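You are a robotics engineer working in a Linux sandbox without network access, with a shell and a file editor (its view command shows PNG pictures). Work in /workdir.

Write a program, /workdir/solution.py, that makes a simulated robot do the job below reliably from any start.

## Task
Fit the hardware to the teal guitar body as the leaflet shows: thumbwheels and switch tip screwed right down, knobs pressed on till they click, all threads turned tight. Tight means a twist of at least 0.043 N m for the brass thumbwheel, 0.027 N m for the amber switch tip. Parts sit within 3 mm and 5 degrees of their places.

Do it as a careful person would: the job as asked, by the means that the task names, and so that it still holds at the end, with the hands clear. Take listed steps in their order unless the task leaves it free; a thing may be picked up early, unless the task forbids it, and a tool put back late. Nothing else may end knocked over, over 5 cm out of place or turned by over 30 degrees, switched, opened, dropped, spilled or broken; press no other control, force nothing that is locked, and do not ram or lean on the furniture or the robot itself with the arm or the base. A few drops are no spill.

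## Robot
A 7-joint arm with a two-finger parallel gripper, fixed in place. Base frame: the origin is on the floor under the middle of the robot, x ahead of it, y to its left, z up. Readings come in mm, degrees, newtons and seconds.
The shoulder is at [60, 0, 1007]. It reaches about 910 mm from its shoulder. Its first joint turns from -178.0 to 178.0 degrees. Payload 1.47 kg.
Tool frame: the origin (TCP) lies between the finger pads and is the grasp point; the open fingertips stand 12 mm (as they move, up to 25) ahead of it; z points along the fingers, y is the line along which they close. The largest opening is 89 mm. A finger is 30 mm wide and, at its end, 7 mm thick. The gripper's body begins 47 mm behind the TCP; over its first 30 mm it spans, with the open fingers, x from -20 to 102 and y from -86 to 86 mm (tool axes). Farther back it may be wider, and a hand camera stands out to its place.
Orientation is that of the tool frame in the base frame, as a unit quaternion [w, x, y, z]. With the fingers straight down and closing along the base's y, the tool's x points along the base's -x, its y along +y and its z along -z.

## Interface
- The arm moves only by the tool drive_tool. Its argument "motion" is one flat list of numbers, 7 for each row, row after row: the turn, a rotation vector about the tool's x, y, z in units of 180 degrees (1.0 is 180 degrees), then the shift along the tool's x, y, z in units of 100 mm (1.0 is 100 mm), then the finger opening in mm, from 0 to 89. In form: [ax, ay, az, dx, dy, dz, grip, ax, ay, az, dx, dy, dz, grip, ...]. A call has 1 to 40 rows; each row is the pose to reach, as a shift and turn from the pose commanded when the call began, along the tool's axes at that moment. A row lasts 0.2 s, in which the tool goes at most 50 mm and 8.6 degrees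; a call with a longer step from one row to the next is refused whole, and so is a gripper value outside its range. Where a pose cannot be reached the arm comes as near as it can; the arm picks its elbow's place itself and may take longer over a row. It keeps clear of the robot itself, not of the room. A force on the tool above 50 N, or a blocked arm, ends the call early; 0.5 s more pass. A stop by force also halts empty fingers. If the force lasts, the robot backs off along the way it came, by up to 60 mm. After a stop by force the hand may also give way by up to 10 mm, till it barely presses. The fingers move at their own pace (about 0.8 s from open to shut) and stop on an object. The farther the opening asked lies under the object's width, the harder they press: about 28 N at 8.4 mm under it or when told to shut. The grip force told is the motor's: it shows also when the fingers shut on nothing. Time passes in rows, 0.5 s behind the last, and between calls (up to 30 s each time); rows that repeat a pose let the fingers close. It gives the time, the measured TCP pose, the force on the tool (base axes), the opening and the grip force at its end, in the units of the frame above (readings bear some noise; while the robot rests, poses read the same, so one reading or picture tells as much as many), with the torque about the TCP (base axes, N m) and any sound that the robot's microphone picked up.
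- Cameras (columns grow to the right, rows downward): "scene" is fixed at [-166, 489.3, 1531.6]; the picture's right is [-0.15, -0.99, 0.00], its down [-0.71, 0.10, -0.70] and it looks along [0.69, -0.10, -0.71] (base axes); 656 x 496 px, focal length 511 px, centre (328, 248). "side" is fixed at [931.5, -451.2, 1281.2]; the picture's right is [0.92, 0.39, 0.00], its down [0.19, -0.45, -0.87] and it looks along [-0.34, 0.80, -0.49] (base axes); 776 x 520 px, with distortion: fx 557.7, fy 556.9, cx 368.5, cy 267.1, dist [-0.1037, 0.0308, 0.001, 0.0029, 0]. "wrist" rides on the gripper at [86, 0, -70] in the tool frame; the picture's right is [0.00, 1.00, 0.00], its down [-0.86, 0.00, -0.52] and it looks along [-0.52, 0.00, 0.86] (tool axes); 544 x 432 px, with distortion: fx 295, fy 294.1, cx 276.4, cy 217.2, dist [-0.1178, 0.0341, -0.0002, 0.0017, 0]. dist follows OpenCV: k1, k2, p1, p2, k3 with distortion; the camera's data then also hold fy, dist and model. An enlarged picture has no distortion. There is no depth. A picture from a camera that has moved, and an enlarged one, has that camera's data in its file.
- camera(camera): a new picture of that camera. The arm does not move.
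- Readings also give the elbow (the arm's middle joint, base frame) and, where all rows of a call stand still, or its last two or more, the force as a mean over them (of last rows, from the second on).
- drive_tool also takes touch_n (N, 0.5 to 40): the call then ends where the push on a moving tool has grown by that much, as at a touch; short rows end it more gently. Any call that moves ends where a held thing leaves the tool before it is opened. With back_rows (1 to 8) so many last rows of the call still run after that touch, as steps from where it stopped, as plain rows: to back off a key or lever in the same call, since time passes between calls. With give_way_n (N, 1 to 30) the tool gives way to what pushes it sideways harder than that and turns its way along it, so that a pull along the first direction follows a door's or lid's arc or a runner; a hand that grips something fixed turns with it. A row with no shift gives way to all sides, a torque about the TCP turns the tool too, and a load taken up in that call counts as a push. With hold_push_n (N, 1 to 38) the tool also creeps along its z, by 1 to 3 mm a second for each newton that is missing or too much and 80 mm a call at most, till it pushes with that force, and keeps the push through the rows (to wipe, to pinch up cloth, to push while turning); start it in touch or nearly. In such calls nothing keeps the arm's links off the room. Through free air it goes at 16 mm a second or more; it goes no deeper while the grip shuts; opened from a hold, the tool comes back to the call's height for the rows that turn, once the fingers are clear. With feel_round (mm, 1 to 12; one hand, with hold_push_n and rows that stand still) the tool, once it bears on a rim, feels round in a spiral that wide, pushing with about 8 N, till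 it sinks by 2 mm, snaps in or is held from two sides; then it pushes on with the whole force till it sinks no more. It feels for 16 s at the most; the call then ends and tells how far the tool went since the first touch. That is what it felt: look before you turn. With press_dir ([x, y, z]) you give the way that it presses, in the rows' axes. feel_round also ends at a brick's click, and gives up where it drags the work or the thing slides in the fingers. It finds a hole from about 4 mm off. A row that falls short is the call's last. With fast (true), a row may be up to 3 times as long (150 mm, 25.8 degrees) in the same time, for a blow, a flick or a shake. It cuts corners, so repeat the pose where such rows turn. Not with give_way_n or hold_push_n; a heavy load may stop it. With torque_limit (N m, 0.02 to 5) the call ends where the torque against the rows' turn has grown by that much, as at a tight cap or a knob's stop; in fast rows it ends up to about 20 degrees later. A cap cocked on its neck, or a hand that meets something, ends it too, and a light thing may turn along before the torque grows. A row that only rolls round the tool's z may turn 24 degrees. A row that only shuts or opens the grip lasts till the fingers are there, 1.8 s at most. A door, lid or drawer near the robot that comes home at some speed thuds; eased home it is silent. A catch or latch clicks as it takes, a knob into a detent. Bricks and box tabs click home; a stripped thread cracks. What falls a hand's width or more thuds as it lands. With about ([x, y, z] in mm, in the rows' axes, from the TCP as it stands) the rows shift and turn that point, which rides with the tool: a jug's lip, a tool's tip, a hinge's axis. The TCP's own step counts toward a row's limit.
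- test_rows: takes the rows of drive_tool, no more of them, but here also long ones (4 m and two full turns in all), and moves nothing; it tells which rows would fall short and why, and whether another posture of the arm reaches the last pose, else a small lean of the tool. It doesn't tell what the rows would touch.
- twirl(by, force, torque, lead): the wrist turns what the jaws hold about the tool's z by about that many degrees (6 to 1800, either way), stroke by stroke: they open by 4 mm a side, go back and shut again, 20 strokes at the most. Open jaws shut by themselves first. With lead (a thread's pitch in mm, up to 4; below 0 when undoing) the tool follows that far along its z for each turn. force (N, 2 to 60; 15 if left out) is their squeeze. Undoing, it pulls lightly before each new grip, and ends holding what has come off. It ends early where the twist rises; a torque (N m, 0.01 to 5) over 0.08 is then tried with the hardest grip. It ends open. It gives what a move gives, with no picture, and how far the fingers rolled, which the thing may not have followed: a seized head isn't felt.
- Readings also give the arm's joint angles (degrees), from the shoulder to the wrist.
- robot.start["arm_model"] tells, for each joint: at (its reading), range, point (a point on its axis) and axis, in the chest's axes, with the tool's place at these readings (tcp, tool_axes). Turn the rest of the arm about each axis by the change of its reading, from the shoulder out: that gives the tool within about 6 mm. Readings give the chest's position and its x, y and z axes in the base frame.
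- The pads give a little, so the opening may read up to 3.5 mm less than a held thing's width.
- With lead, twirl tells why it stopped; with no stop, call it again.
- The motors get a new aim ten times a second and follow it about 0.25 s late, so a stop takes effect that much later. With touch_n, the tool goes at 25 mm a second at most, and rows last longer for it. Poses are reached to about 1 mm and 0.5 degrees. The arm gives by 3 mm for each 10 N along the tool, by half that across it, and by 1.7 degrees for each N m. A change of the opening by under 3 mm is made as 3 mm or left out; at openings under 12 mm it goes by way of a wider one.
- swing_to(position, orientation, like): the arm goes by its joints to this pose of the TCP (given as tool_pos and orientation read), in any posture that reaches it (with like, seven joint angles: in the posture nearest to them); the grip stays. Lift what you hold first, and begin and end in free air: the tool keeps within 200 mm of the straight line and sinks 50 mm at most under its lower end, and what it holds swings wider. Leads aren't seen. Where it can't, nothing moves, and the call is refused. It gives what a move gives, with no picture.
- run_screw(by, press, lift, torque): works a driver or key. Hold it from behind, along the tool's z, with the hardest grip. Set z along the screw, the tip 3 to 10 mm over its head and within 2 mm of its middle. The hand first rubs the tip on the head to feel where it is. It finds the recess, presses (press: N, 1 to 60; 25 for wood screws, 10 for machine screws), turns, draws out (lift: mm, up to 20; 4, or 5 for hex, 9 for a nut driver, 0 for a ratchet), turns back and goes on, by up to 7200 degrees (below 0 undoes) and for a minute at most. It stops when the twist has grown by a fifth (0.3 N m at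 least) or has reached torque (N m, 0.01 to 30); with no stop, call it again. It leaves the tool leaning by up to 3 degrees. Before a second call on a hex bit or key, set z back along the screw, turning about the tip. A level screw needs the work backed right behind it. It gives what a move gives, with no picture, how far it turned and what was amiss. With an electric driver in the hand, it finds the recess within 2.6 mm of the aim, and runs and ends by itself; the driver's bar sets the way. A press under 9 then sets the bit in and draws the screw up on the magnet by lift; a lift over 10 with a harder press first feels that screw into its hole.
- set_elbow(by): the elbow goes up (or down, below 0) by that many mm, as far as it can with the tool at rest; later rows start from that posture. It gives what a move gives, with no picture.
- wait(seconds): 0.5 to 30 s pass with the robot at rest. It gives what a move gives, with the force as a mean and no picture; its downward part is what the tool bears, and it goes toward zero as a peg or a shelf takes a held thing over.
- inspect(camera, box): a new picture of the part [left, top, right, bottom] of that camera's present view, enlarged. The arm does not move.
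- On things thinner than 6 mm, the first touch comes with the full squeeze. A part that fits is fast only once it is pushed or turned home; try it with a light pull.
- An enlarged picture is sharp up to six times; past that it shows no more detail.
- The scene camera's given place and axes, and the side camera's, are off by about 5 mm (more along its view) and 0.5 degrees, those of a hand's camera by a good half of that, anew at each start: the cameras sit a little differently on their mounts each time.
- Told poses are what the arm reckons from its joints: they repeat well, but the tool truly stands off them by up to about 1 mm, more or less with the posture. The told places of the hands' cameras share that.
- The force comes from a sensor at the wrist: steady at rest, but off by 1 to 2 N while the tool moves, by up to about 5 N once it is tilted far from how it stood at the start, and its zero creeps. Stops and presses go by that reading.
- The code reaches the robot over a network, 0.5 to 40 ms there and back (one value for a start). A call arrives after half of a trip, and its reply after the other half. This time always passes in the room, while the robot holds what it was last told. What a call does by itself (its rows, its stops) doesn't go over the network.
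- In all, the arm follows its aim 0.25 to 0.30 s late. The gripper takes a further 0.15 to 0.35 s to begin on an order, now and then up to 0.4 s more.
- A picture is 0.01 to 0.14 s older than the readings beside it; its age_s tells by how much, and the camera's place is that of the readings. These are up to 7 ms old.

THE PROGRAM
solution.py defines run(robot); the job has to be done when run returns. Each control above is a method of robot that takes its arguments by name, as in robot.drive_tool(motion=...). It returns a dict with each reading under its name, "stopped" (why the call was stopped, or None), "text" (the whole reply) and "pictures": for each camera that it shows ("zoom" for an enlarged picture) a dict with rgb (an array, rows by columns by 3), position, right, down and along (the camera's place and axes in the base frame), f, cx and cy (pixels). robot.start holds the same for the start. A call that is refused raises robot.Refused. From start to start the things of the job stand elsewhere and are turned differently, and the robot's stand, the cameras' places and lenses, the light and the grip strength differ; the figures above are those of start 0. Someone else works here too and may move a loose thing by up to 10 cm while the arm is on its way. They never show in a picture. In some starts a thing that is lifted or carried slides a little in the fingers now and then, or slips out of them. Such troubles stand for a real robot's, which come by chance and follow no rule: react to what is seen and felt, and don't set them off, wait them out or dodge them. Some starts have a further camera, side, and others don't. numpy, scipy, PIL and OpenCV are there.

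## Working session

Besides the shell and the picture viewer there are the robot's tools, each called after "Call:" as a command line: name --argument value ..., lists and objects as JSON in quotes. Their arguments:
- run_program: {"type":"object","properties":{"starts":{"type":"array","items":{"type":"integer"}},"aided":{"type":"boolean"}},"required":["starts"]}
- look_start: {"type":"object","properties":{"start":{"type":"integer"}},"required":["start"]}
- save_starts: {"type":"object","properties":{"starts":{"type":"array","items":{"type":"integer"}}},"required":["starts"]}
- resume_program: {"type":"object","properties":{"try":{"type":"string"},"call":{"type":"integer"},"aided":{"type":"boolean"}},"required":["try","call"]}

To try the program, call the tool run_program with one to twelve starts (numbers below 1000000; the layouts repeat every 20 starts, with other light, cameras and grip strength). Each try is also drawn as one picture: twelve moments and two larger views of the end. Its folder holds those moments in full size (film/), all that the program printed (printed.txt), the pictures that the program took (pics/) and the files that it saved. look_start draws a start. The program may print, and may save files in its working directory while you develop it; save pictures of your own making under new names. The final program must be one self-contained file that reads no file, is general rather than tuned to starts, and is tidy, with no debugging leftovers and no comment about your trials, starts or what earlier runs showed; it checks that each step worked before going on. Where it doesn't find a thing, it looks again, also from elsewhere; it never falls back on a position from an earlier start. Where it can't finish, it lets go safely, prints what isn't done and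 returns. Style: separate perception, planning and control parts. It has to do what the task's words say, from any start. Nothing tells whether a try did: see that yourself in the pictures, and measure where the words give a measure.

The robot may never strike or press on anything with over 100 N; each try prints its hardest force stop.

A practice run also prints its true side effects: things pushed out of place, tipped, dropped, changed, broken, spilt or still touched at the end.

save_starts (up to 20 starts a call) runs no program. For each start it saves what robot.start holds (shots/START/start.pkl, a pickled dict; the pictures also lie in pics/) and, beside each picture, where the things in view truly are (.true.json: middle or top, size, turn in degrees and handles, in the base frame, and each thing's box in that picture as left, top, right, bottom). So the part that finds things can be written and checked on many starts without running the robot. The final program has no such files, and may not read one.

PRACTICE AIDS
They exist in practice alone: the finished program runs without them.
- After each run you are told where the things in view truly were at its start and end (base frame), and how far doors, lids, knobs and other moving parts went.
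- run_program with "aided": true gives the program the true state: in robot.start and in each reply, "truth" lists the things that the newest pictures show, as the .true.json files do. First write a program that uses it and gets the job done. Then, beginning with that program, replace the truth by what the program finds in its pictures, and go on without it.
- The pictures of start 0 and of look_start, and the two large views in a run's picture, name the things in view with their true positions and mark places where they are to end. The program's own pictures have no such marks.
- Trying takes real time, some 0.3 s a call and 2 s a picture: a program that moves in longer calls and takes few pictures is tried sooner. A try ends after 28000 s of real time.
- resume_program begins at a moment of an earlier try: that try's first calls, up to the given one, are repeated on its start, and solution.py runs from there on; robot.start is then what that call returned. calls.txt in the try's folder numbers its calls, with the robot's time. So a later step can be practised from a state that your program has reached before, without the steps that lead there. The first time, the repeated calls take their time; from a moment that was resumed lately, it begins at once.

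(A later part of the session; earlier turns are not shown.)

View /workdir/runs/027_start54/film.png

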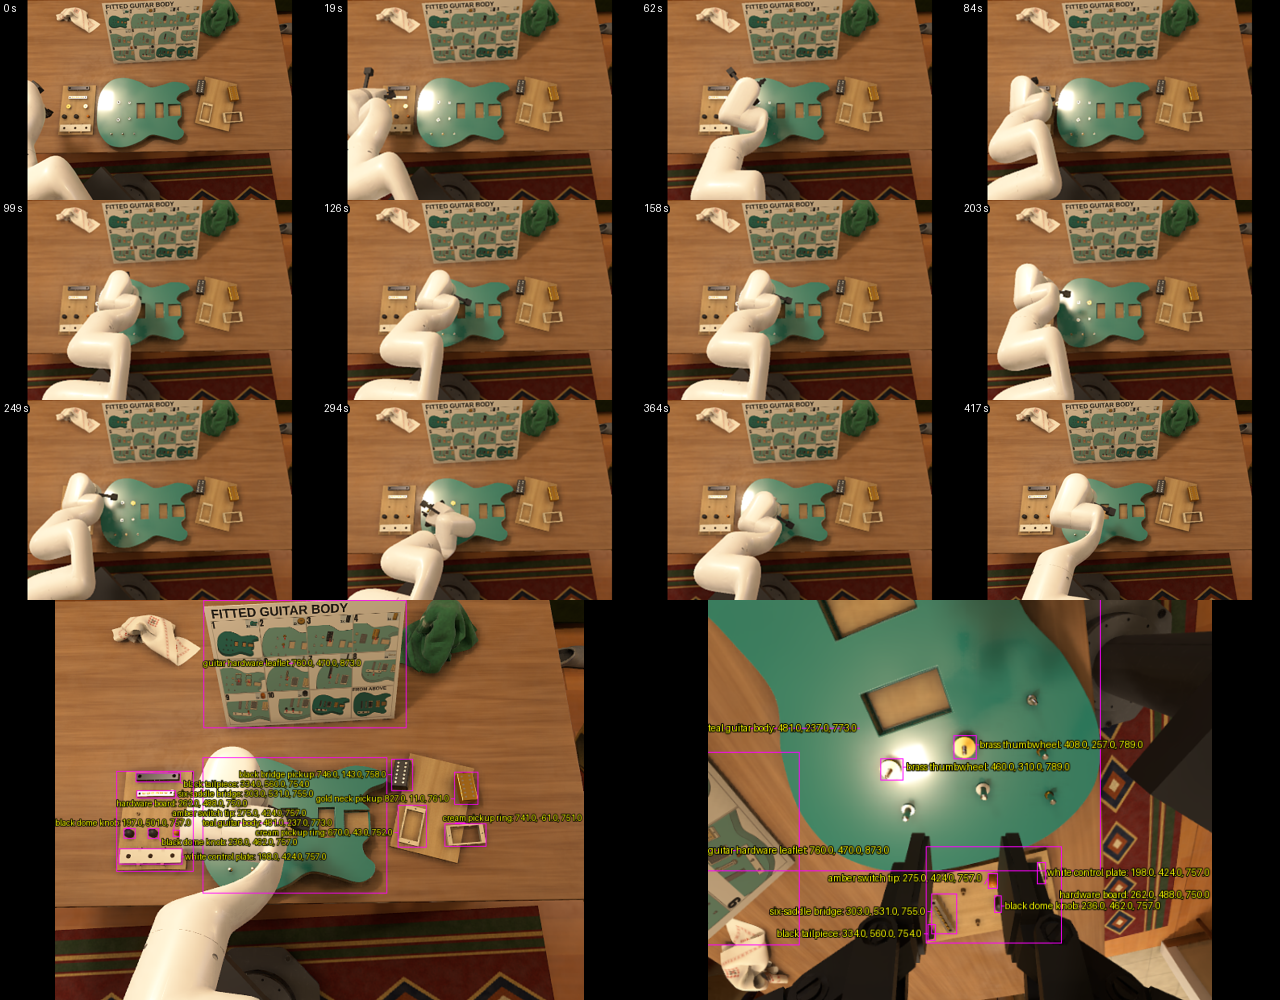

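```bash
cd /workdir && dev/L 027_start54 0 200 150 -q | grep -v -E 'seek|round' | head -90
```

```text
CASE 024_start54
  T 92 body 471,252,773 y-44 t0 | pickup 746,143,758 y123 t18 | ring 670,43,752 y-60 t0 | pickup 827,11,761 y141 t0 | ring 741,-61,751 y49 t8 | bridge 301,52
STATE 1 call 4 cpu 4
===== thumbwheel (-52, -37)
examine thumb(-213.9,92.4,-24.4 t118 s0.86) None
examine thumb(-213.9,92.4,-24.4 t118 s0.86) None
chamfer 0.26 0.98
examine thumb(-212.4,49.8,-39.5 t0 s0.93) thumb(-211.4,48.7,-39.5 t180 s0.92)
  T 15 body 481,238,773 y-45 t0 | thumbw 460,311,789 y-66 t0
guitar [470.41 247.31 781.07 0. 0.01 -45. ] 0.84
!!! Trying again: the fingers cannot get at the thumbwheel. @ 21

===== thumbwheel (-52, -37)
track [-0.33 1.63 -0.03 0. 0. 0.17] 0.88
check [ 0.01 0.01 0.4 -0. 0. -0. ] 0.0
chamfer 0.60 -0.99
examine thumb(-226.9,49.2,-39.2 t180 s0.92) thumb(-227.6,50.6,-40.3 t174 s1.00)
plan STAGED w20 f2.0 c5.7 o32/32 p-2/-0 r-79/2 at [349.62 437.71 766.48]
chamfer 0.30 0.86
measured thumb(-226.1,49.7,-39.0 t180 s0.77)
plan STAGED w20 f4.0 c9.7 o32/32 p-0/84 r102/128 at [350.22 439.08 765.51]
[33] set_e by=300 t239.3 p[347.5,433.6,815.5] F[0.1,0.1,0.5] T-0.01 w32.3/0.0 ['out of reach, approached as far as the arm can: row 1']
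  T 37 thumbw 346,444,749 y137 t180
  T 38 thumbw 346,444,758 y137 t180
  T 39 thumbw 356,363,804 y125 t96
  T 41 bridge 302,530,755 y45 t0 | thumbw 356,364,793 y124 t96
[41] drive 12r g14.0 touch_n=5 t261.0 p[350.2,385.7,802.2] F[-0.2,-0.4,1.1] T0.07 w20.1/27.7 ['stopped in row 8: touch']
[43] drive 6r g14.0 touch_n=5 t263.0 p[349.7,385.8,802.4] F[-0.3,0.1,0.9] T0.07 w20.1/28.1 ['stopped in row 3: touch']
  T 45 thumbw 358,365,791 y-166 t90
===== thumbwheel (-52, -37)
examine thumb(-163.0,-0.2,13.2 t96 s1.00) thumb(-163.4,2.6,10.0 t90 s0.81)
plan STAGED w20 f-20.3 c1.6 o32/32 p42/-3 r-54/-3 at [358.53 360.63 812.64]
measured thumb(-162.6,2.4,10.1 t93 s0.66)
plan STAGED w20 f-18.1 c1.7 o32/32 p51/3 r-54/2 at [359.82 356.17 811.63]
  T 58 thumbw 357,364,798 y-166 t90
  T 59 thumbw 357,365,807 y-166 t90
  T 60 thumbw 441,411,804 y-162 t42
  T 62 thumbw 442,411,790 y-162 t41
[62] drive 12r g14.0 touch_n=5 t306.7 p[448.5,417.2,810.8] F[0.4,-0.1,0.5] T-0.01 w18.7/16.4 ['stopped in row 10: touch']
[64] drive 5r g14.0 touch_n=5 t308.9 p[448.5,417.4,810.8] F[-0.1,0.1,0.5] T-0.02 w18.4/16.3 ['stopped in row 4: touch']
  T 66 thumbw 444,413,784 y-156 t0
===== thumbwheel (-52, -37)
chamfer 0.03 0.99
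examine thumb(-134.0,94.3,8.7 t45 s1.00) thumb(-136.2,98.5,2.6 t11 s1.00)
plan w20 f-0.5 c2.7 o32/32 p-4/-15 r17/7 at [438.08 410.47 807.74]
chamfer 0.02 0.85
measured thumb(-136.0,97.6,3.4 t0 s0.89)
plan w20 f0.5 c1.4 o32/32 p-0/-0 r2/6 at [443.71 413.81 807.42]
  T 76 thumbw 443,414,791 y-157 t0
  T 77 thumbw 444,415,800 y-157 t0
  T 78 thumbw 398,253,816 y-172 t0
held [-0.34 0.74 -0.2 0.39 -0. 0. ] 1.0 [-0.34 0.27 -0.69 -0.07 0. 0. ] 1.0
track [ 0.52 -1.37 0.03 -0. 0. -0.19] 0.90
seat [ 0.02 -0. 0.03 -0. 0. -0.02] 0.92
  T 81 thumbw 407,258,811 y-172 t0
  T 85 thumbw 408,258,791 y-172 t0
[85] drive 12r g14.0 touch_n=5 t341.9 p[407.1,257.5,814.0] F[0.7,-0.1,1.0] T-0.01 w18.4/16.4 ['stopped in row 12: touch']
[87] drive 2r g14.0 touch_n=5 t344.1 p[407.1,257.5,814.0] F[0.2,0.0,0.8] T-0.02 w18.4/16.5 ['stopped in row 2: touch']
left 0.11 slack 1.1
track [-0.39 -0.4 0.03 -0. 0. -0. ] 0.83
check [ 0.15 0.18 -0.68 -0.06 0.02 -0. ] 0.95
  T 104 thumbw 408,258,789 y-94 t0
[112] drive 15r g14.0 hold_push_n=3 torque_limit=0.05 t405.7 p[408.1,257.4,809.2] F[0.6,0.5,1.3] T-0.05 w18.4/16.2 ['stopped in row 15: the torque gre
track [-0.39 1.43 0.03 0. -0. 0.01] 0.90
check [ 0.21 -0.12 -0.17 0.04 0.07 -0. ] 0.95
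```

Call:
resume_program --try "024_start56" --call 29 --aided true

```text
start 56: the program ran to its end; ended at 387 s after 168 calls; force stops 0; side effects: none; picture: runs/028_start56/film.png
truly, at the start (base frame, mm): teal guitar body middle [466.0, 94.0, 773.0], turned -89.0 degrees; black bridge pickup middle [552.0, -188.0, 761.0], turned 51.0 degrees; cream pickup ring middle [420.0, -210.0, 752.0], turned -90.0 degrees; gold neck pickup middle [569.0, -288.0, 761.0], turned 144.0 degrees; cream pickup ring middle [469.0, -295.0, 752.0], turned -1.0 degrees; six-saddle bridge middle [543.0, 420.0, 755.0], turned 4.0 degrees; black tailpiece middle [588.0, 423.0, 754.0], turned 4.0 degrees; white control plate middle [397.0, 410.0, 757.0], turned -86.0 degrees; brass thumbwheel middle [496.0, 457.0, 757.0], turned -86.0 degrees; black dome knob middle [448.0, 483.0, 757.0], turned -19.0 degrees; brass thumbwheel middle [501.0, 377.0, 757.0], turned -86.0 degrees; black dome knob middle [450.0, 396.0, 757.0], turned -73.0 degrees; amber switch tip middle [455.0, 359.0, 757.0], turned -86.0 degrees; hardware board middle [487.0, 416.0, 750.0], turned -86.0 degrees
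truly, at the end (base frame, mm): teal guitar body middle [465.0, 93.0, 773.0], turned -89.0 degrees; black bridge pickup middle [552.0, -188.0, 761.0], turned 51.0 degrees; cream pickup ring middle [420.0, -210.0, 752.0], turned -90.0 degrees; gold neck pickup middle [569.0, -288.0, 761.0], turned 144.0 degrees; cream pickup ring middle [469.0, -295.0, 752.0], turned -1.0 degrees; six-saddle bridge middle [542.0, 420.0, 755.0], turned 4.0 degrees; black tailpiece middle [588.0, 423.0, 754.0], turned 4.0 degrees; white control plate middle [397.0, 410.0, 757.0], turned -86.0 degrees; brass thumbwheel middle [427.0, 159.0, 789.0], turned -141.0 degrees; black dome knob middle [448.0, 483.0, 757.0], turned -19.0 degrees; brass thumbwheel middle [501.0, 160.0, 789.0], turned -159.0 degrees; black dome knob middle [451.0, 406.0, 757.0], turned -74.0 degrees; amber switch tip middle [454.0, 359.0, 757.0], turned -86.0 degrees; hardware board middle [486.0, 416.0, 750.0], turned -86.0 degrees; guitar hardware leaflet middle [789.0, 61.0, 873.0], turned -79.0 degrees
```

```bash
cd /workdir && dev/L 028_start56 0 200 130 -q | grep -v -E 'round|track|seat|check|held|left|drive' | head -50
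```

```text
CASE 024_start56
  T 18 body 466,94,773 y-89 t0 | pickup 552,-188,761 y51 t0 | ring 420,-210,752 y-90 t0 | pickup 569,-288,761 y144 t0 | ring 469,-295,752
seek thumb(-246.3,35.5,-34.0 t45 s1.00) None
seek thumb(-369.7,-17.2,-34.0 t45 s1.00) None
seek thumb(-236.0,41.5,-34.0 t45 s1.00) None
seek thumb(-326.2,-51.5,-34.0 t45 s1.00) None
seek thumb(-264.7,35.7,-34.0 t22 s1.00) thumb(-267.6,38.8,-24.5 t0 s0.98)
seek thumb(-265.7,124.3,-22.0 t45 s1.00) None
seek thumb(-242.2,39.5,-34.0 t90 s1.00) thumb(-242.1,41.2,-24.0 t90 s0.56)
seek thumb(-237.1,32.3,-34.0 t68 s1.00) None
seek thumb(-282.2,-48.0,-34.0 t68 s1.00) thumb(-282.7,-49.8,-33.5 t65 s0.66)
seek thumb(-332.9,65.6,-22.0 t68 s1.00) None
seek thumb(-286.4,109.9,-22.0 t68 s1.00) None
seek thumb(-274.6,110.7,-22.0 t68 s1.00) None
seek thumb(-335.4,-51.4,-34.0 t68 s1.00) None
seek thumb(-249.4,35.5,-34.0 t68 s1.00) None
seek thumb(-102.1,42.4,6.0 t45 s1.00) None
seek thumb(-102.1,42.4,6.0 t110 s1.00) None
seek thumb(-265.7,34.8,-34.0 t22 s1.00) thumb(-270.6,39.4,-30.3 t16 s1.00)
seek thumb(-372.8,-19.0,-34.0 t22 s1.00) None
seek thumb(-242.3,29.7,-22.0 t22 s1.00) None
seek thumb(-237.1,38.5,-34.0 t45 s1.00) thumb(-240.7,38.8,-23.9 t89 s0.61)
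seek thumb(-248.3,37.7,-34.0 t45 s1.00) None
seek thumb(-244.1,45.8,-34.0 t45 s1.00) None
seek thumb(-279.1,-15.8,-22.0 t45 s1.00) None
seek thumb(-245.2,41.7,-34.0 t68 s1.00) None
seek thumb(-239.1,35.5,-34.0 t110 s1.00) None
seek thumb(-324.6,71.4,-34.0 t90 s1.00) thumb(-323.8,72.0,-32.0 t79 s0.63)
seek thumb(-339.9,70.6,-34.0 t90 s1.00) thumb(-340.8,70.8,-31.6 t79 s0.61)
seek thumb(-309.2,72.2,-34.0 t90 s1.00) thumb(-309.9,72.6,-31.3 t79 s0.61)
seek thumb(-299.0,73.1,-34.0 t90 s1.00) None
seek thumb(-250.0,36.6,-22.0 t68 s1.00) None
seek thumb(-251.2,50.0,-34.0 t68 s1.00) None
STATE 0 call 6 cpu 7
===== thumbwheel (-52, 37)
chamfer 0.03 0.97
examine thumb(-270.6,39.4,-30.3 t16 s1.00) thumb(-267.9,38.6,-24.5 t0 s0.94)
plan w20 f-3.0 c0.9 o32/32 p0/0 r-34/4 at [500.85 376.31 776.65]
chamfer 0.02 0.84
measured thumb(-267.7,38.7,-23.8 t0 s0.96)
plan w20 f-3.0 c0.9 o32/32 p-0/0 r-49/4 at [500.89 376.13 777.27]
  T 15 thumbw 500,377,764 y-85 t0
  T 16 thumbw 500,377,773 y-85 t0
  T 17 thumbw 491,157,816 y-159 t0 | board 480,-250,744 y-90 t0
  T 20 thumbw 501,161,811 y-159 t1
  T 21 thumbw 502,161,791 y-159 t0
  T 38 thumbw 502,160,789 y-77 t0
STATE 1 call 59 cpu 9
===== thumbwheel (-52, -37)
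examine thumb(-242.0,39.3,-24.0 t89 s0.61) thumb(-243.8,40.8,-24.1 t90 s0.84)
```

Call:
resume_program --try "024_start55" --call 52 --aided true

```text
start 55: the program ran to its end; ended at 400 s after 157 calls; force stops 0; side effects: none; picture: runs/029_start55/film.png
truly, at the start (base frame, mm): teal guitar body middle [417.0, 407.0, 773.0], turned -45.0 degrees; black bridge pickup middle [713.0, 215.0, 761.0], turned 33.0 degrees; cream pickup ring middle [603.0, 176.0, 752.0], turned 69.0 degrees; gold neck pickup middle [736.0, 150.0, 761.0], turned -58.0 degrees; cream pickup ring middle [673.0, 80.0, 752.0], turned -140.0 degrees; six-saddle bridge middle [230.0, 669.0, 755.0], turned 45.0 degrees; black tailpiece middle [263.0, 702.0, 754.0], turned 45.0 degrees; white control plate middle [127.0, 566.0, 757.0], turned -45.0 degrees; brass thumbwheel middle [171.0, 666.0, 757.0], turned -45.0 degrees; black dome knob middle [126.0, 643.0, 757.0], turned -45.0 degrees; brass thumbwheel middle [228.0, 610.0, 757.0], turned -45.0 degrees; black dome knob middle [165.0, 604.0, 757.0], turned -45.0 degrees; amber switch tip middle [204.0, 565.0, 757.0], turned -45.0 degrees; hardware board middle [191.0, 629.0, 750.0], turned -45.0 degrees
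truly, at the end (base frame, mm): teal guitar body middle [417.0, 405.0, 773.0], turned -44.0 degrees; black bridge pickup middle [713.0, 215.0, 761.0], turned 33.0 degrees; cream pickup ring middle [603.0, 176.0, 752.0], turned 69.0 degrees; gold neck pickup middle [736.0, 150.0, 761.0], turned -58.0 degrees; cream pickup ring middle [673.0, 80.0, 752.0], turned -140.0 degrees; six-saddle bridge middle [231.0, 669.0, 755.0], turned 45.0 degrees; black tailpiece middle [263.0, 702.0, 754.0], turned 45.0 degrees; white control plate middle [127.0, 566.0, 757.0], turned -45.0 degrees; brass thumbwheel middle [344.0, 425.0, 789.0], turned 172.0 degrees; black dome knob middle [127.0, 643.0, 757.0], turned -45.0 degrees; brass thumbwheel middle [396.0, 478.0, 789.0], turned -53.0 degrees; black dome knob middle [166.0, 604.0, 757.0], turned -45.0 degrees; amber switch tip middle [204.0, 565.0, 757.0], turned -45.0 degrees; hardware board middle [191.0, 629.0, 750.0], turned -45.0 degrees; guitar hardware leaflet middle [723.0, 622.0, 873.0], turned -40.0 degrees
```

Call:
resume_program --try "024_start61" --call 594 --aided true

```text
start 61: the program ran to its end; ended at 1122 s after 51 calls; force stops 0; side effects: none; picture: runs/030_start61/film.png
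truly, at the start (base frame, mm): teal guitar body middle [433.0, -12.0, 773.0], turned -88.0 degrees; black bridge pickup middle [514.0, -278.0, 761.0], turned -70.0 degrees; cream pickup ring middle [341.0, -308.0, 752.0], turned -81.0 degrees; gold neck pickup middle [535.0, -355.0, 761.0], turned -115.0 degrees; cream pickup ring middle [324.0, -400.0, 752.0], turned -170.0 degrees; six-saddle bridge middle [481.0, 310.0, 755.0], turned -5.0 degrees; black tailpiece middle [527.0, 306.0, 754.0], turned -5.0 degrees; white control plate middle [336.0, 323.0, 757.0], turned -95.0 degrees; brass thumbwheel middle [441.0, 354.0, 757.0], turned -95.0 degrees; black dome knob middle [395.0, 355.0, 757.0], turned -118.0 degrees; brass thumbwheel middle [434.0, 274.0, 757.0], turned -95.0 degrees; black dome knob middle [389.0, 318.0, 757.0], turned -95.0 degrees; amber switch tip middle [394.0, 245.0, 754.0], turned -85.0 degrees; pickup board middle [435.0, -353.0, 744.0], turned -87.0 degrees; guitar hardware leaflet middle [754.0, -34.0, 873.0], turned -79.0 degrees
truly, at the end (base frame, mm): teal guitar body middle [433.0, -13.0, 773.0], turned -88.0 degrees; black bridge pickup middle [432.0, 1.0, 783.0], turned -89.0 degrees; cream pickup ring middle [434.0, -83.0, 786.0], turned -88.0 degrees; gold neck pickup middle [434.0, -83.0, 783.0], turned -88.0 degrees; cream pickup ring middle [432.0, 1.0, 786.0], turned -89.0 degrees; six-saddle bridge middle [431.0, 53.0, 798.0], turned -88.0 degrees; black tailpiece middle [430.0, 103.0, 791.0], turned -88.0 degrees; white control plate middle [324.0, 78.0, 784.0], turned -88.0 degrees; brass thumbwheel middle [468.0, 54.0, 789.0], turned -145.0 degrees; black dome knob middle [325.0, 78.0, 795.0], turned -147.0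 degrees; brass thumbwheel middle [394.0, 52.0, 789.0], turned 174.0 degrees; black dome knob middle [323.0, 128.0, 795.0], turned -155.0 degrees; amber switch tip middle [326.0, 28.0, 799.0], turned 152.0 degrees; hardware board middle [425.0, 316.0, 750.0], turned -95.0 degrees
```

```bash
cd /workdir; for r in 028_start56 029_start55 030_start61; do echo "## $r"; cat runs/$r/printed.txt; dev/L $r 0 900 130 -q | grep -E '^plan|^examine|^measured|=====|!!!|chamfer' | tail -22; done
```

```text
## 028_start56
plan STAGED w20 f-18.1 c1.4 o32/32 p48/3 r90/-2 at [497.62 357.27 778.44]
measured thumb(-242.8,39.7,-23.7 t89 s0.76)
plan STAGED w20 f-18.1 c1.4 o32/32 p47/3 r91/-2 at [496.92 356.05 778.91]
===== thumbwheel (-52, -37)
chamfer 0.23 0.98
examine thumb(109.8,-89.4,9.1 t45 s1.00) thumb(109.9,-86.8,2.5 t180 s0.89)
plan STAGED w20 f4.0 c9.8 o32/32 p0/84 r-1/138 at [386.33 -4.57 807.69]
chamfer 0.27 0.83
measured thumb(110.1,-86.8,2.6 t180 s0.92)
plan STAGED w20 f4.0 c9.7 o32/32 p0/84 r-1/138 at [386.35 -4.82 807.84]
===== thumbwheel (-52, -37)
examine thumb(-156.9,-55.2,16.3 t97 s1.00) thumb(-157.9,-55.6,10.0 t90 s0.81)
plan STAGED w20 f-20.3 c1.7 o32/32 p42/-3 r-45/-2 at [406.96 258.49 813.29]
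measured thumb(-156.9,-55.5,9.7 t86 s0.60)
plan STAGED w20 f-18.8 c1.5 o32/32 p38/-3 r-45/-2 at [407.06 257.61 813.4 ]
===== thumbwheel (-52, -37)
chamfer 0.02 0.99
examine thumb(109.5,-90.2,9.5 t45 s1.00) thumb(109.6,-85.8,2.2 t7 s1.00)
plan w20 f0.5 c2.7 o32/32 p8/15 r-2/7 at [391.18 -4.24 808.93]
chamfer 0.01 0.87
measured thumb(109.8,-85.3,2.6 t0 s0.87)
plan w20 f0.5 c1.9 o32/32 p-0/0 r-1/7 at [381.81 -4.42 807.32]
## 029_start55
plan w20 f-3.0 c0.8 o32/32 p-0/-0 r15/-5 at [228.98 608.33 776.85]
chamfer 0.03 0.85
measured thumb(-263.3,10.5,-24.2 t0 s0.96)
plan w20 f-3.0 c0.8 o32/32 p0/-0 r0/-5 at [228.31 608.13 777.09]
===== thumbwheel (-52, -37)
chamfer 0.22 0.40
examine thumb(-260.3,45.1,-24.7 t58 s0.70) thumb(-261.0,44.7,-23.4 t123 s0.75)
plan STAGED w20 f-3.0 c4.0 o32/32 p20/48 r41/97 at [253.45 623.33 782.56]
measured thumb(-261.5,44.9,-23.8 t123 s0.87)
plan STAGED w20 f-1.5 c4.7 o32/32 p25/54 r41/97 at [251.73 622.88 781.84]
===== thumbwheel (-52, -37)
examine thumb(-134.6,95.8,10.8 t96 s1.00) thumb(-135.5,94.2,11.6 t91 s0.76)
plan STAGED w20 f-13.0 c1.3 o32/32 p61/15 r-84/-4 at [389.54 568.31 811.67]
measured thumb(-135.8,95.0,10.0 t91 s0.81)
plan STAGED w20 f-13.0 c1.4 o32/32 p61/15 r-84/-4 at [389.87 569.09 810.18]
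===== thumbwheel (-52, -37)
chamfer 0.02 0.99
examine thumb(-134.9,95.1,9.2 t45 s1.00) thumb(-135.6,98.4,2.5 t0 s1.00)
plan w20 f1.5 c1.8 o32/32 p-0/-0 r1/-4 at [381.13 579.59 808.35]
chamfer 0.03 0.86
measured thumb(-135.8,98.0,2.9 t0 s0.99)
plan w20 f0.5 c1.7 o32/32 p0/-0 r1/-4 at [380.74 579.41 807.76]
## 030_start61
===== knob (-130, -105)
examine knob(-216.4,6.2,-32.1 t90 s0.67) knob(-216.6,6.0,-31.8 t88 s0.75)
plan w20 f-1.0 c6.4 o25/32 p58/-30 r111/-19 at [427. 235.95 771.5 ]
measured knob(-215.5,6.7,-31.7 t92 s0.51)
plan w20 f-1.0 c5.1 o25/32 p62/-30 r110/23 at [427.21 235.97 767.91]
```

```bash
cd /workdir && cat src/b_perception.py | sed -n 380,772p
```

```text
    return cv2.convexHull(np.float32(apply(pose, points)[:, :2]))[:, 0]


@dataclass(eq=False)
class Thing:
    kind: Kind
    pose: np.ndarray
    score: float = 1.0

    @property
    def middle(self):
        return apply(self.pose, self.kind.shape.middle)

    @property
    def merit(self):
        """A small round outline lies on edges by chance more easily."""
        return self.score - 0.2 * self.kind.round

    def overlaps(self, other):
        outlines = [footprint(thing.kind.shape, thing.pose) for thing in (self, other)]
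        return cv2.intersectConvexConvex(*outlines)[0] > 0.3 * min(map(cv2.contourArea, outlines))

    def coincides(self, other):
        return self.kind.shape.middle[2] == other.kind.shape.middle[2] and (
            np.linalg.norm((self.middle - other.middle)[:2]) < 5)

    def rivals(self, other):
        """Whether only one of the two can be real. Two clear sightings may lie on one another."""
        clear = self.kind is not other.kind and min(self.score, other.score) > 0.75
        return self.coincides(other) or self.overlaps(other) and not clear


@dataclass
class Held:
    """A part in the hand."""
    kind: Kind
    pose: np.ndarray        # in the tool frame
    width: float
    origin: 'Stance'        # how it was taken

    def thing(self, tool):
        return Thing(self.kind, tool @ self.pose)

    @property
    def points(self):
        return apply(self.pose, self.kind.shape.shell)


def resting_poses(kind, level):
    """The ways in which a part can lie on a level surface."""
    size = kind.shape.high - kind.shape.low
    if not kind.round:
        yaws = np.linspace(0, 180, int(size[1] / 2.3), endpoint=False)
        return [shift(z=level) @ turn(z=yaw) for yaw in yaws]
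    lying = [shift(z=level + size[0] / 2) @ turn(z=yaw) @ turn(x=90) for yaw in range(0, 360, 24)]
    return [shift(z=level)] + (lying if kind.rolls else [])


def leaning_poses(kind, heights):
    """Ways in which a part may have landed on something, with its middle at these heights, in groups."""
    if kind.round:
        groups = [[turn(z=yaw) @ turn(x=lean) for lean in leans for yaw in range(0, 360, 24 if lean else 360)]
                  for leans in ((0, 22, 45), (68, 90, 110))]
    else:
        groups = [[pose @ turn(*lean) for pose in resting_poses(kind, 0)
                   for lean in ((0, 0), (17, 0), (-17, 0), (0, 22), (0, -22))]]
    return [[shift(z=height) @ pose @ shift(*-kind.shape.middle) for pose in group for height in heights]
            for group in groups]


def supporting_plane(points, relief, spot):
    """The plane (normal and offset) in which the points rest on the relief, weighed down at the spot."""
    support = np.c_[points[:, :2], relief.under(points)]
    planes = np.array([[0, 0, 1, -support[:, 2].max()]])
    if np.ptp(support[:, 2]) > 0:
        hull = ConvexHull(np.vstack([support, support.mean(0) - (0, 0, 200)])).equations
        planes = np.vstack([planes, hull[hull[:, 2] > 0.5]])
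    return planes[((planes[:, :2] @ spot[:2] + planes[:, 3]) / planes[:, 2]).argmax()]


def settled_poses(kind, guess, relief, eye):
    """The poses in which the part could rest on the relief, and look as at the guess from the eye."""
    shape, seen = kind.shape, apply(guess, kind.shape.middle)
    stance = shift(z=shape.high[0]) @ turn(x=90) if kind.is_lying(guess) else np.eye(4)
    centre, ray, poses = apply(stance, shape.middle), seen - eye, []
    for lean in ((0, 0, 0), (6, 0, 0), (-6, 0, 0), (0, 6, 0), (0, -6, 0)):
        frame = shift(*seen) @ turn(z=heading(guess[:3, 0])) @ shift(*-centre)
        for _ in range(3):
            spot = apply(frame, centre * (1, 1, 0) + lean)
            points = spot[None] if kind.round else apply(frame, shape.underside)
            plane = supporting_plane(points, relief, spot)
            normal = plane[:3]
            side = unit(np.cross(normal, guess[:3, 0]))
            frame = shift(*eye + ray * (centre[2] - plane[3] - normal @ eye) / (normal @ ray))
            frame[:3, :3] = np.c_[np.cross(side, normal), side, normal]
            frame = frame @ shift(*-centre)
        if all(abs(pose_step(inverse(pose) @ frame @ stance)).max() > 2.5 for pose in poses):
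            poses.append(frame @ stance)
    return poses


def level_pose(kind, guess, level, eye):
    """The pose upright on this level that looks as the guess does from the eye."""
    middle = on_level(eye, apply(guess, kind.shape.middle), level + kind.shape.middle[2])
    return shift(*middle[:2], level) @ turn(z=heading(guess[:3, 0]))


def likely_poses(kind, guess, relief, eye):
    """The ways in which a part that was sighted at the guess could rest there."""
    shape = kind.shape
    if kind.round:
        stances = resting_poses(kind, 0) + [guess] * kind.is_lying(guess)
        guesses = [shift(*apply(guess, shape.middle) - apply(pose, shape.middle)) @ pose for pose in stances]
    else:
        guesses = [guess @ shift(y=slide) for slide in (0, -10, 10)]
    return [pose for guess in guesses for pose in settled_poses(kind, guess, relief, eye)]


def fit_part(kind, starts, views, close):
    """The best fit of a part from any of these poses."""
    best = Fit(starts[0], 0.0, 0.0)
    for start in starts:
        spin = 0.01 if kind.round else 4
        doubt = ((4, 0.3, 4, 1.5, 12, spin) if kind.is_lying(start) else
                 (4, 4, 0.2, 0.05, 0.05, spin) if tilt(start) < 1 else (4, 4, 1.5, 3, 3, spin))
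        fit = fit_shape(kind.shape, start, views, doubt, 6.0, (2.0, 1.3, 0.8, 0.5))
        if close and len(views) > 1:
            fit = refit_each(kind.shape, fit, views)
        if fit.score > best.score + 0.02:
            best = fit
        if best.score > 0.9 and not kind.is_lying(start):
            break
    return best


def fit_freely(kind, guess, views, close):
    """The fit of a part that may lean in any way."""
    doubt = (4, 4, 4, 12, 12, 0.01 if kind.round else 5)
    fit = fit_shape(kind.shape, guess, views, doubt, 6.0, (4, 3, 2, 1.3, 0.8, 0.5))
    return refit_each(kind.shape, fit, views) if close and len(views) > 1 else fit


def true_side(kind, pose, guess, view):
    """The pose or its flipped twin, as the chamfer tells; where that can't show, the one nearer to the guess."""
    facing = unit(view.eye - pose[:3, 3]) @ pose[:3, 2]
    face = kind.shape.high[2] * (facing > 0)
    rings = [apply(pose, circle_points(kind.chamfer + out, face)) for out in (0, 0.9)]
    seen = view.shows(rings[0]) & view.shows(rings[1])
    if abs(facing) < 0.4 or seen.mean() < 0.5 or view.focal < 4 * np.linalg.norm(view.eye - pose[:3, 3]):
        wrong = pose[:3, 2] @ guess[:3, 2] < 0
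    else:
        inner, outer = view.sample(view.project(np.array(rings)[:, seen]))
        contrast = np.linalg.norm(inner - outer, axis=1) / (np.linalg.norm(outer, axis=1) + 30)
        log('chamfer', np.median(contrast), facing) #dev
        wrong = (np.median(contrast) > 0.08) == (facing > 0)
    return kind.flipped(pose) if wrong else pose


def fit_held(held, tool, view):
    """Where a part is in the hand. It is taken to have slid only if the picture clearly says so."""
    shape, guess = held.kind.shape, tool @ held.pose
    closing, gauged = abs(held.pose[1, :3]), abs(held.origin.part[2, :3])
    firm = fit_shape(shape, guess, [view], (*1.5 - 1.1 * gauged, *0.3 + 1.2 * closing), search=2)
    pads = shift(z=fingertip_reach(held.width) - 5)
    slides = [np.eye(4)]
    if firm.score < 0.7:
        slides += [turn(y=swing) for swing in (-12, 12, -25, 25)] + [shift(x=-10), shift(x=10), shift(z=7)]
    slid = max((fit_shape(shape, tool @ pads @ slide @ inverse(pads) @ held.pose, [view],
                          (*5 - 4 * closing, *0.5 + 10 * closing), 8, (3, 2, 1.5, 1, 0.6, 0.4))
                for slide in slides), key=lambda fit: fit.score)
    log('held', pose_step(inverse(guess) @ firm.pose), firm.score, pose_step(inverse(guess) @ slid.pose), slid.score) #dev
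    return slid if slid.score > firm.score + 0.06 else firm


SCAN_HEIGHT = 12.0


class Bench:
    """What is known of the guitar, the boards and the parts."""
    SURE = 0.66

    def __init__(self, guitar):
        self.guitar = guitar
        self.first_place = guitar[:3, 3]
        self.leaflet, self.leaflet_foot = apply(guitar, LEAFLET_ZONE), apply(guitar, LEAFLET_FOOT)
        self.boards = []
        self.obstacles = []         # racks, and what the fingers have run into
        self.loose = []
        self.fitted = {}            # for each step, its part's pose in the guitar's frame
        self.refuted = []           # sightings that a closer look did not bear out

    @property
    def table(self):
        return self.guitar[2, 3] - BODY_HEIGHT

    def relief(self, loose=()):
        """The boards, the guitar with all that is fitted to it, and these loose parts."""
        relief = Relief(self.table)
        relief.add([apply(board, BOARD.points) for board in self.boards] + [self.leaflet])
        relief.paint(apply(self.guitar, OUTLINE), self.guitar[2, 3])
        relief.paint(apply(self.guitar, NECK_POCKET), self.guitar[2, 3] + NECK_POCKET[0, 2])
        for cavity in CAVITIES:
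            relief.paint(apply(self.guitar, rectangle_points(19, 35, 0, cavity)),
                         self.guitar[2, 3] + BLACK_PICKUP.home)
        posts = [apply(self.guitar, solid.points) for solid in GUITAR.solids if solid.centre[2] > 0]
        parts = [apply(thing.pose, solid.points) for thing in self.mounted() + list(loose)
                 for solid in thing.kind.shape.solids]
        relief.add(posts + parts + self.obstacles)
        return relief

    def mounted(self, without=None):
        return [Thing(step.kind, self.guitar @ pose) for step, pose in self.fitted.items()
                if step is not without]

    def rack_level(self, kind):
        return self.table + BOARD_HEIGHT + kind.rack_height

    def rack_of(self, thing):
        """The solids of the rack on which the part lies, if it does."""
        kind = thing.kind
        racked = kind.rack and tilt(thing.pose) < 1 and abs(thing.pose[2, 3] - self.rack_level(kind)) < 1
        return [apply(thing.pose, points) for points in kind.rack] if racked else []

    def best(self, kind):
        """The most promising loose part of a kind, or None. One on the guitar may be in the way."""
        return max((thing for thing in self.loose if thing.kind is kind), default=None,
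                   key=lambda thing: thing.score + 0.4 * (thing.middle[2] > self.guitar[2, 3]))

    def lacks(self, kind):
        needed = sum(step.kind is kind and step not in self.fitted for step in STEPS)
        return sum(thing.kind is kind and thing.score > self.SURE for thing in self.loose) < needed

    def levels(self, kind, guess):
        """The heights at which a part near the guess could stand upright."""
        middle = apply(guess, kind.shape.middle)
        places = [apply(self.guitar, (*step.place, 0)) for step in STEPS if step.kind is kind]
        if min(np.hypot(*(place - middle)[:2]) for place in places) < 15:
            return [self.guitar[2, 3] + kind.rest]
        if middle[2] > self.guitar[2, 3] - 5:
            return []
        racked = [self.rack_level(kind)] if kind.rack else []
        return racked if kind.round else racked + [self.table + BOARD_HEIGHT]

    def measure(self, kind, guess, views, relief, close=True):
        """The part near the guess, or None if its edges or its colour are not there."""
        eye = views[-1].eye
        starts = [level_pose(kind, guess, level, eye) for level in self.levels(kind, guess)]
        fit = fit_part(kind, starts + likely_poses(kind, guess, relief, eye), views, close)
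        if close and fit.score < 0.85:
            free = fit_freely(kind, guess, views, close)
            fit = free if free.score > max(fit.score + 0.1, 0.6) else fit
        if close and kind.chamfer:
            fit.pose = true_side(kind, fit.pose, guess, views[-1])
        return self.sighting(kind, fit, views)

    def sighting(self, kind, fit, views):
        score = fit.score - 0.3 * max(0.0, 0.9 - fit.seen)
        good = score > kind.least_score and shows_colour(kind, fit.pose, views)
        return Thing(kind, fit.pose, score) if good else None

    def blockers(self, without=None):
        return [(thing.kind.shape, thing.pose) for thing in self.mounted(without)]

    def assembly(self, without=None):
        """The guitar with what is fitted to it."""
        return Assembly([(GUITAR, np.eye(4))] + [(step.kind.shape, pose) for step, pose in self.fitted.items()
                                                 if step is not without])

    def track_guitar(self, view, without=None):
        """Corrects the guitar's pose from a close view. Returns whether it was about where it had been."""
        fit = fit_shape(self.assembly(without), self.guitar, [view], (2, 2, 0.1, 0.01, 0.01, 0.3), search=5)
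        near = np.linalg.norm((fit.pose - self.guitar)[:3, 3]) < 3
        log('track', pose_step(inverse(self.guitar) @ fit.pose), fit.score) #dev
        show('track', [view], (self.assembly(without), fit.pose)) #dev
        if fit.score > 0.5:
            self.guitar = fit.pose
        return fit.score > 0.5 and near

    def measure_seat(self, step, view):
        """Where the step's part comes to rest, from the very edges that it goes onto."""
        base = step.around
        shape, guess = (base.kind.shape, self.guitar @ self.fitted[base]) if base else (GUITAR, self.guitar)
        view = view.behind(self.blockers(base) + [(GUITAR, self.guitar)] * bool(base))
        fit = fit_shape(shape, guess, [view], (1, 1, 0.1, 0.01, 0.01, 0.7 if base else 0.15))
        log('seat', pose_step(inverse(guess) @ fit.pose), fit.score) #dev
        pose = fit.pose if fit.score > 0.4 else guess
        return raised(pose, step.kind.rest - base.kind.home) if base else pose @ step.seat(step.kind.rest)

    def measure_mounted(self, step, height, view):
        """The step's part in its place at about this height, or just over it; or None."""
        kind = step.kind
        view = view.behind(self.blockers(step) + [(GUITAR, self.guitar)])
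        doubt = (0.3, 0.3, 4, 0.3, 0.3, 0.01) if kind.round else (0.7, 0.7, 4, 2, 2, 0.7)
        fit = fit_shape(kind.shape, self.guitar @ step.seat(height), [view], doubt, search=6)
        log('check', pose_step(inverse(self.guitar @ step.seat(height)) @ fit.pose), fit.score) #dev
        show('check', [view], (kind.shape, fit.pose)) #dev
        good = fit.score > 0.45 and shows_colour(kind, fit.pose, [view])
        return Thing(kind, fit.pose, fit.score) if good else None

    def sits(self, step, thing, height):
        """Whether the part is at the step's place, level, and no higher than about this."""
        pose = inverse(self.guitar @ step.seat(height)) @ thing.pose
        square = tilt(pose) < 20 if step.kind.round else max(tilt(pose), abs(wrap(heading(pose[:3, 0]), 180))) < 5
        return np.hypot(*pose[:2, 3]) < 3.5 and pose[2, 3] < 2.2 and square

    def snug(self, step, thing):
        """The pose in the guitar's frame in which the seated part ends."""
        seat, play = step.seat(step.kind.home), 0.0 if step.kind.round else 1.0
        pose = inverse(self.guitar @ seat) @ thing.pose
        x, y, yaw = np.clip([*pose[:2, 3], wrap(heading(pose[:3, 0]), 180)], -play, play)
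        return seat @ shift(x, y) @ turn(z=yaw)

    def add(self, thing):
        """Keeps the better one where two sightings are rivals."""
        rivals = [other for other in self.loose if other.rivals(thing)]
        if all(thing.merit > other.merit for other in rivals):
            self.loose = [other for other in self.loose if other not in rivals] + [thing]

    def update(self, views, keep=None):
        """Forgets the parts that have left their places in the views, and adds new ones.

        keep is a part that was measured from close by; no other sighting displaces it.
        """
        self.loose = [thing for thing in self.loose if not self.is_gone(thing, views)]
        self.loose += [keep] if keep else []
        relief = self.relief()
        for view, on_guitar in itertools.product(views, (False, True)):
            kinds = list(filter(self.lacks, KINDS))
            level = self.guitar[2, 3] if on_guitar else self.table + BOARD_HEIGHT / 2
            edges = EdgeMap(view, level + SCAN_HEIGHT, 1.5) if kinds else None
            for kind in filter(self.lacks, kinds):
                for guess in self.guesses(kind, edges, on_guitar):
                    if self.is_news(Thing(kind, guess), views):
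                        thing = self.measure(kind, guess, views, relief, close=False)
                        if thing and not self.is_refuted(thing) and not (keep and keep.rivals(thing)):
                            self.add(thing)

    def seek(self, kind, view):
        """Searches the view for a part of this kind that may lean on anything."""
        view = view.behind(self.blockers())
        relief, top = self.relief(self.known()), self.guitar[2, 3]
        for on_guitar, heights in ((True, (top + 6, top + 18)), (False, (top - 34, top - 22))):
            edges = EdgeMap(view, np.mean(heights), 1.0, self.unexplained(view))
            region = self.region(kind, edges, on_guitar)
            groups = leaning_poses(kind, heights) if region.any() else ()
            for guess in (guess for poses in groups for guess in edges.scan(kind.shape, poses, 8, 8, 2, region)):
                thing = self.measure(kind, guess, [view], relief)
                log('   seek', Thing(kind, guess), thing) #dev
                if thing and not self.is_refuted(thing) and not any(map(thing.coincides, self.mounted())):
                    self.add(thing)

    def unexplained(self, view):
        """A picture that is zero where the view shows the edges of what is known."""
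        rims = [apply(raised(self.guitar, z), OUTLINE) for z in (0, -BODY_HEIGHT)]
        rims += [apply(board, BOARD.points) for board in self.boards]
        shapes = [(GUITAR, self.guitar)] + [(thing.kind.shape, thing.pose) for thing in self.known()]
        solids = [apply(pose, solid.points) for shape, pose in shapes + view.blockers for solid in shape.solids]
        return view.rest(rims, solids + self.obstacles + [self.leaflet_foot])

    def is_gone(self, thing, views):
        fit = fit_shape(thing.kind.shape, thing.pose, views, (2, 2, 1, 1, 1, 2), search=4)
        return fit.seen > 0.8 and (fit.score < thing.kind.least_score - 0.1
                                   or not shows_colour(thing.kind, fit.pose, views))

    def known(self):
        return self.mounted() + [thing for thing in self.loose if thing.score > self.SURE]

    def is_news(self, sighting, views):
        return not any(map(sighting.overlaps, self.known())) and (
            sighting.kind is RING or shows_colour(sighting.kind, sighting.pose, views))

    def is_refuted(self, thing):
        return any(other.kind is thing.kind and other.overlaps(thing) and thing.score < other.score + 0.1
                   for other in self.refuted)

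    def region(self, kind, edges, on_guitar):
        """The cells of the map, on the guitar or beside it, at which a part's middle could be."""
        region = edges.view.holds(edges.view.project(edges.grid))
        region &= edges.covered([apply(self.guitar, TABLE_ZONE)])
        region &= edges.covered([apply(self.guitar, OUTLINE)]) == on_guitar
        return region if kind.colour == 'grey' else region & has_colour(kind.colour, edges.colours)

    def guesses(self, kind, edges, on_guitar):
        """Poses at which the map may show a part of this kind that lies level and free."""
        region = self.region(kind, edges, on_guitar)
        region &= ~edges.covered([footprint(thing.kind.shape, thing.pose) for thing in self.known()])
        if not region.any():
            return []
        poses = resting_poses(kind, edges.level - SCAN_HEIGHT)
        if kind.rack and not on_guitar:
            poses += resting_poses(kind, self.rack_level(kind))
        tiles = 3 if kind.round or kind.shape.high[2] > 20 else 1
        return edges.scan(kind.shape, poses, 4, max(12, kind.shape.high[1] / 2), tiles, region)
```

```bash
cd /workdir && nproc && cat dev/par.sh && cat dev/t21.py | head -40 && cat dev/t22.py | head -30 && cat dev/t35.py | head -30 && cat dev/t34.py | head -40 && cat dev/f1.py
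```

```text
2
#!/bin/bash
cd /workdir/dev; export OMP_NUM_THREADS=1
python3 $1.py 20 21 22 23 24 25 26 27 > /tmp/a.txt 2>&1 &  python3 $1.py 28 29 30 31 34 37 38 39 > /tmp/b.txt 2>&1; wait; cat /tmp/a.txt /tmp/b.txt
from t14 import *
for s in map(int,sys.argv[1:]):
    d=survey(s); T=truth(s%20); b=Bench(d['G']); t0=time.time(); V=[view(vd,d['error']) for vd in d['survey']]
    b.boards=[find_board(V[k:k+2],b.table) for k in (0,2)]
    for k in (0,2): b.update(V[k:k+2])
    print(s,f'{time.time()-t0:.0f}s',[r for r in report(b,T) if 'e[' not in r],flush=True)
    pickle.dump((b.guitar,b.boards,[(KINDS.index(t.kind),t.pose,t.score) for t in b.loose]),open(f'/tmp/bench{s}.pkl','wb'))
from lib import *
kin=Kinematics(pickle.load(open('/workdir/shots/0/start.pkl','rb')))
for s in map(int,sys.argv[1:]):
    G,boards,L=pickle.load(open(f'/tmp/bench{s}.pkl','rb')); b=Bench(G); b.boards=boards; b.loose=[Thing(KINDS[k],p,sc) for k,p,sc in L]; out=[]
    for st in STEPS:
        t=b.best(st.kind)
        if t is None: out.append('none'); continue
        b.loose.remove(t); t0=time.time(); r=Planner(kin,b.relief(b.loose)).route(t,G@st.seat(st.kind.rest),G); b.fitted[st]=st.seat(st.kind.home)
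        n=st.kind.name.split()[-1][:4]
        if r is None: out.append(n+' NOPLAN'); continue
        if r.cost>1.9 or r.staged or time.time()-t0>2 or s==24:
            lo=apply(r.grasp.tool,box_corners((-15,15),(0,),(fingertip_reach(r.grasp.width),)))[:,2].min()
            out.append(f"{n}{' STAGED'*r.staged} w{r.grasp.width:.0f} f{lo:.1f} c{r.cost:.1f} o{r.take.opening}/{r.put.opening} p{180-tilt(r.take.tool):.0f}/{180-tilt(r.put.tool):.0f} r{kin.roll(r.take.tool):.0f}/{kin.roll(r.put.tool):.0f} {time.time()-t0:.0f}s")
    print(s,' | '.join(out),flush=True)
from lib import *
kin=Kinematics(pickle.load(open('/workdir/shots/0/start.pkl','rb')))
for s in map(int,sys.argv[1:]):
    G,boards,L=pickle.load(open(f'/tmp/bench{s}.pkl','rb')); b=Bench(G); b.boards=boards; b.loose=[Thing(KINDS[k],p,sc) for k,p,sc in L]; out=[]
    mount=shift(86,0,-70); mount[:3,:3]=np.array([[0,1,0],[-0.857,0,-0.515],[-0.515,0,0.857]]).T
    for st in STEPS[::2]:
        t=b.best(st.kind); b.loose.remove(t); P=Planner(kin,b.relief(b.loose)); r=P.route(t,G@st.seat(st.kind.rest),G)
        if r is None: continue
        t0=time.time(); pts=np.vstack([hand_points(round(r.grasp.width)),apply(inverse(r.grasp.tool),st.kind.shape.shell)])
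        a,e=raised(r.take.tool,16),raised(r.put.tool,G[2,3]+32-r.put.part[2,3]); rows=P.way(a,e,pts)
        st_=[np.linalg.norm((q-p)[:3,3]) for p,q in zip([a]+rows,rows)]; an=[turn_between(p,q) for p,q in zip([a]+rows,rows)]
        cl=min(P.relief.clearance(apply(between(p,q,f),pts),3) for p,q in zip(rows,rows[1:]) for f in (0,.5))
        vp=P.viewpoint(mount,t.middle,220)
        out.append(f"{len(rows)}r up{max(p[2,3] for p in rows)-max(a[2,3],e[2,3]):.0f} s{max(st_):.0f} a{max(an):.0f} c{cl:.0f} x{sum(kin.strain(p)==np.inf for p in rows)}{' NOVIEW'*(vp is None)}")
        b.fitted[st]=st.seat(st.kind.home)
    print(s,' | '.join(out),flush=True)
exec(open('/workdir/dev/lib.py').read())
ims=[]
for run,k,call,kind,drop in (('021_start41',4,219,RING,(398,-119)),('021_start46',3,190,GOLD_PICKUP,None),('021_start45',5,195,RING,None)):
    b=bench_of(run,k); v=pic(run,call,b.error)
    if drop: b.loose=[t for t in b.loose if np.hypot(*(apply(inverse(b.guitar),t.middle)[:2]-drop))>20]
    else: b.loose=[t for t in b.loose if t.kind is not kind]
    log=lambda *a:print('  ',desc(b,a[1]),desc(b,a[2]))
    t0=time.time(); b.seek(kind,v); print(run,round(time.time()-t0,1),[desc(b,t) for t in b.loose if t.kind is kind])
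    ims.append(overlay(v,[(kind.shape,t.pose) for t in b.loose if t.kind is kind]))
sheet(ims)

# ---------------- fault injection: each part is let go once on its way
import random
_travel=Arm.travel; DROPPED=set(); CUR=[None]
_do2=Job.do
def _do3(self,step): CUR[0]=step; return _do2(self,step)
Job.do=_do3
def _faulty(self,rows):
    if not self.held or CUR[0] in DROPPED or len(rows)<6: return _travel(self,rows)
    DROPPED.add(CUR[0]); rnd=random.Random(int(self.pose[0,3]*977+self.joints[6]*31)); k=rnd.randint(1,len(rows)); rows=(rows+rows[-1:]*4)[:min(k+3,40)]
    wide=min(89,self.held.width+14); steps=[pose_step(inverse(self.aim)@p) for p in rows]
    motion=[float(n) for i,s in enumerate(steps) for n in (*s[3:]/180,*s[:3]/100,self.grip if i<k else wide)]
    log('INJECT',self.held.kind.name,k,len(rows))
    self.read(self.robot.drive_tool(motion=motion)); self.aim=self.pose; self.grip=self.clear=wide; self.held=None
    JOB[0].hand.clear=wide
    raise Setback('(injected) slipped')
Arm.travel=_faulty
```

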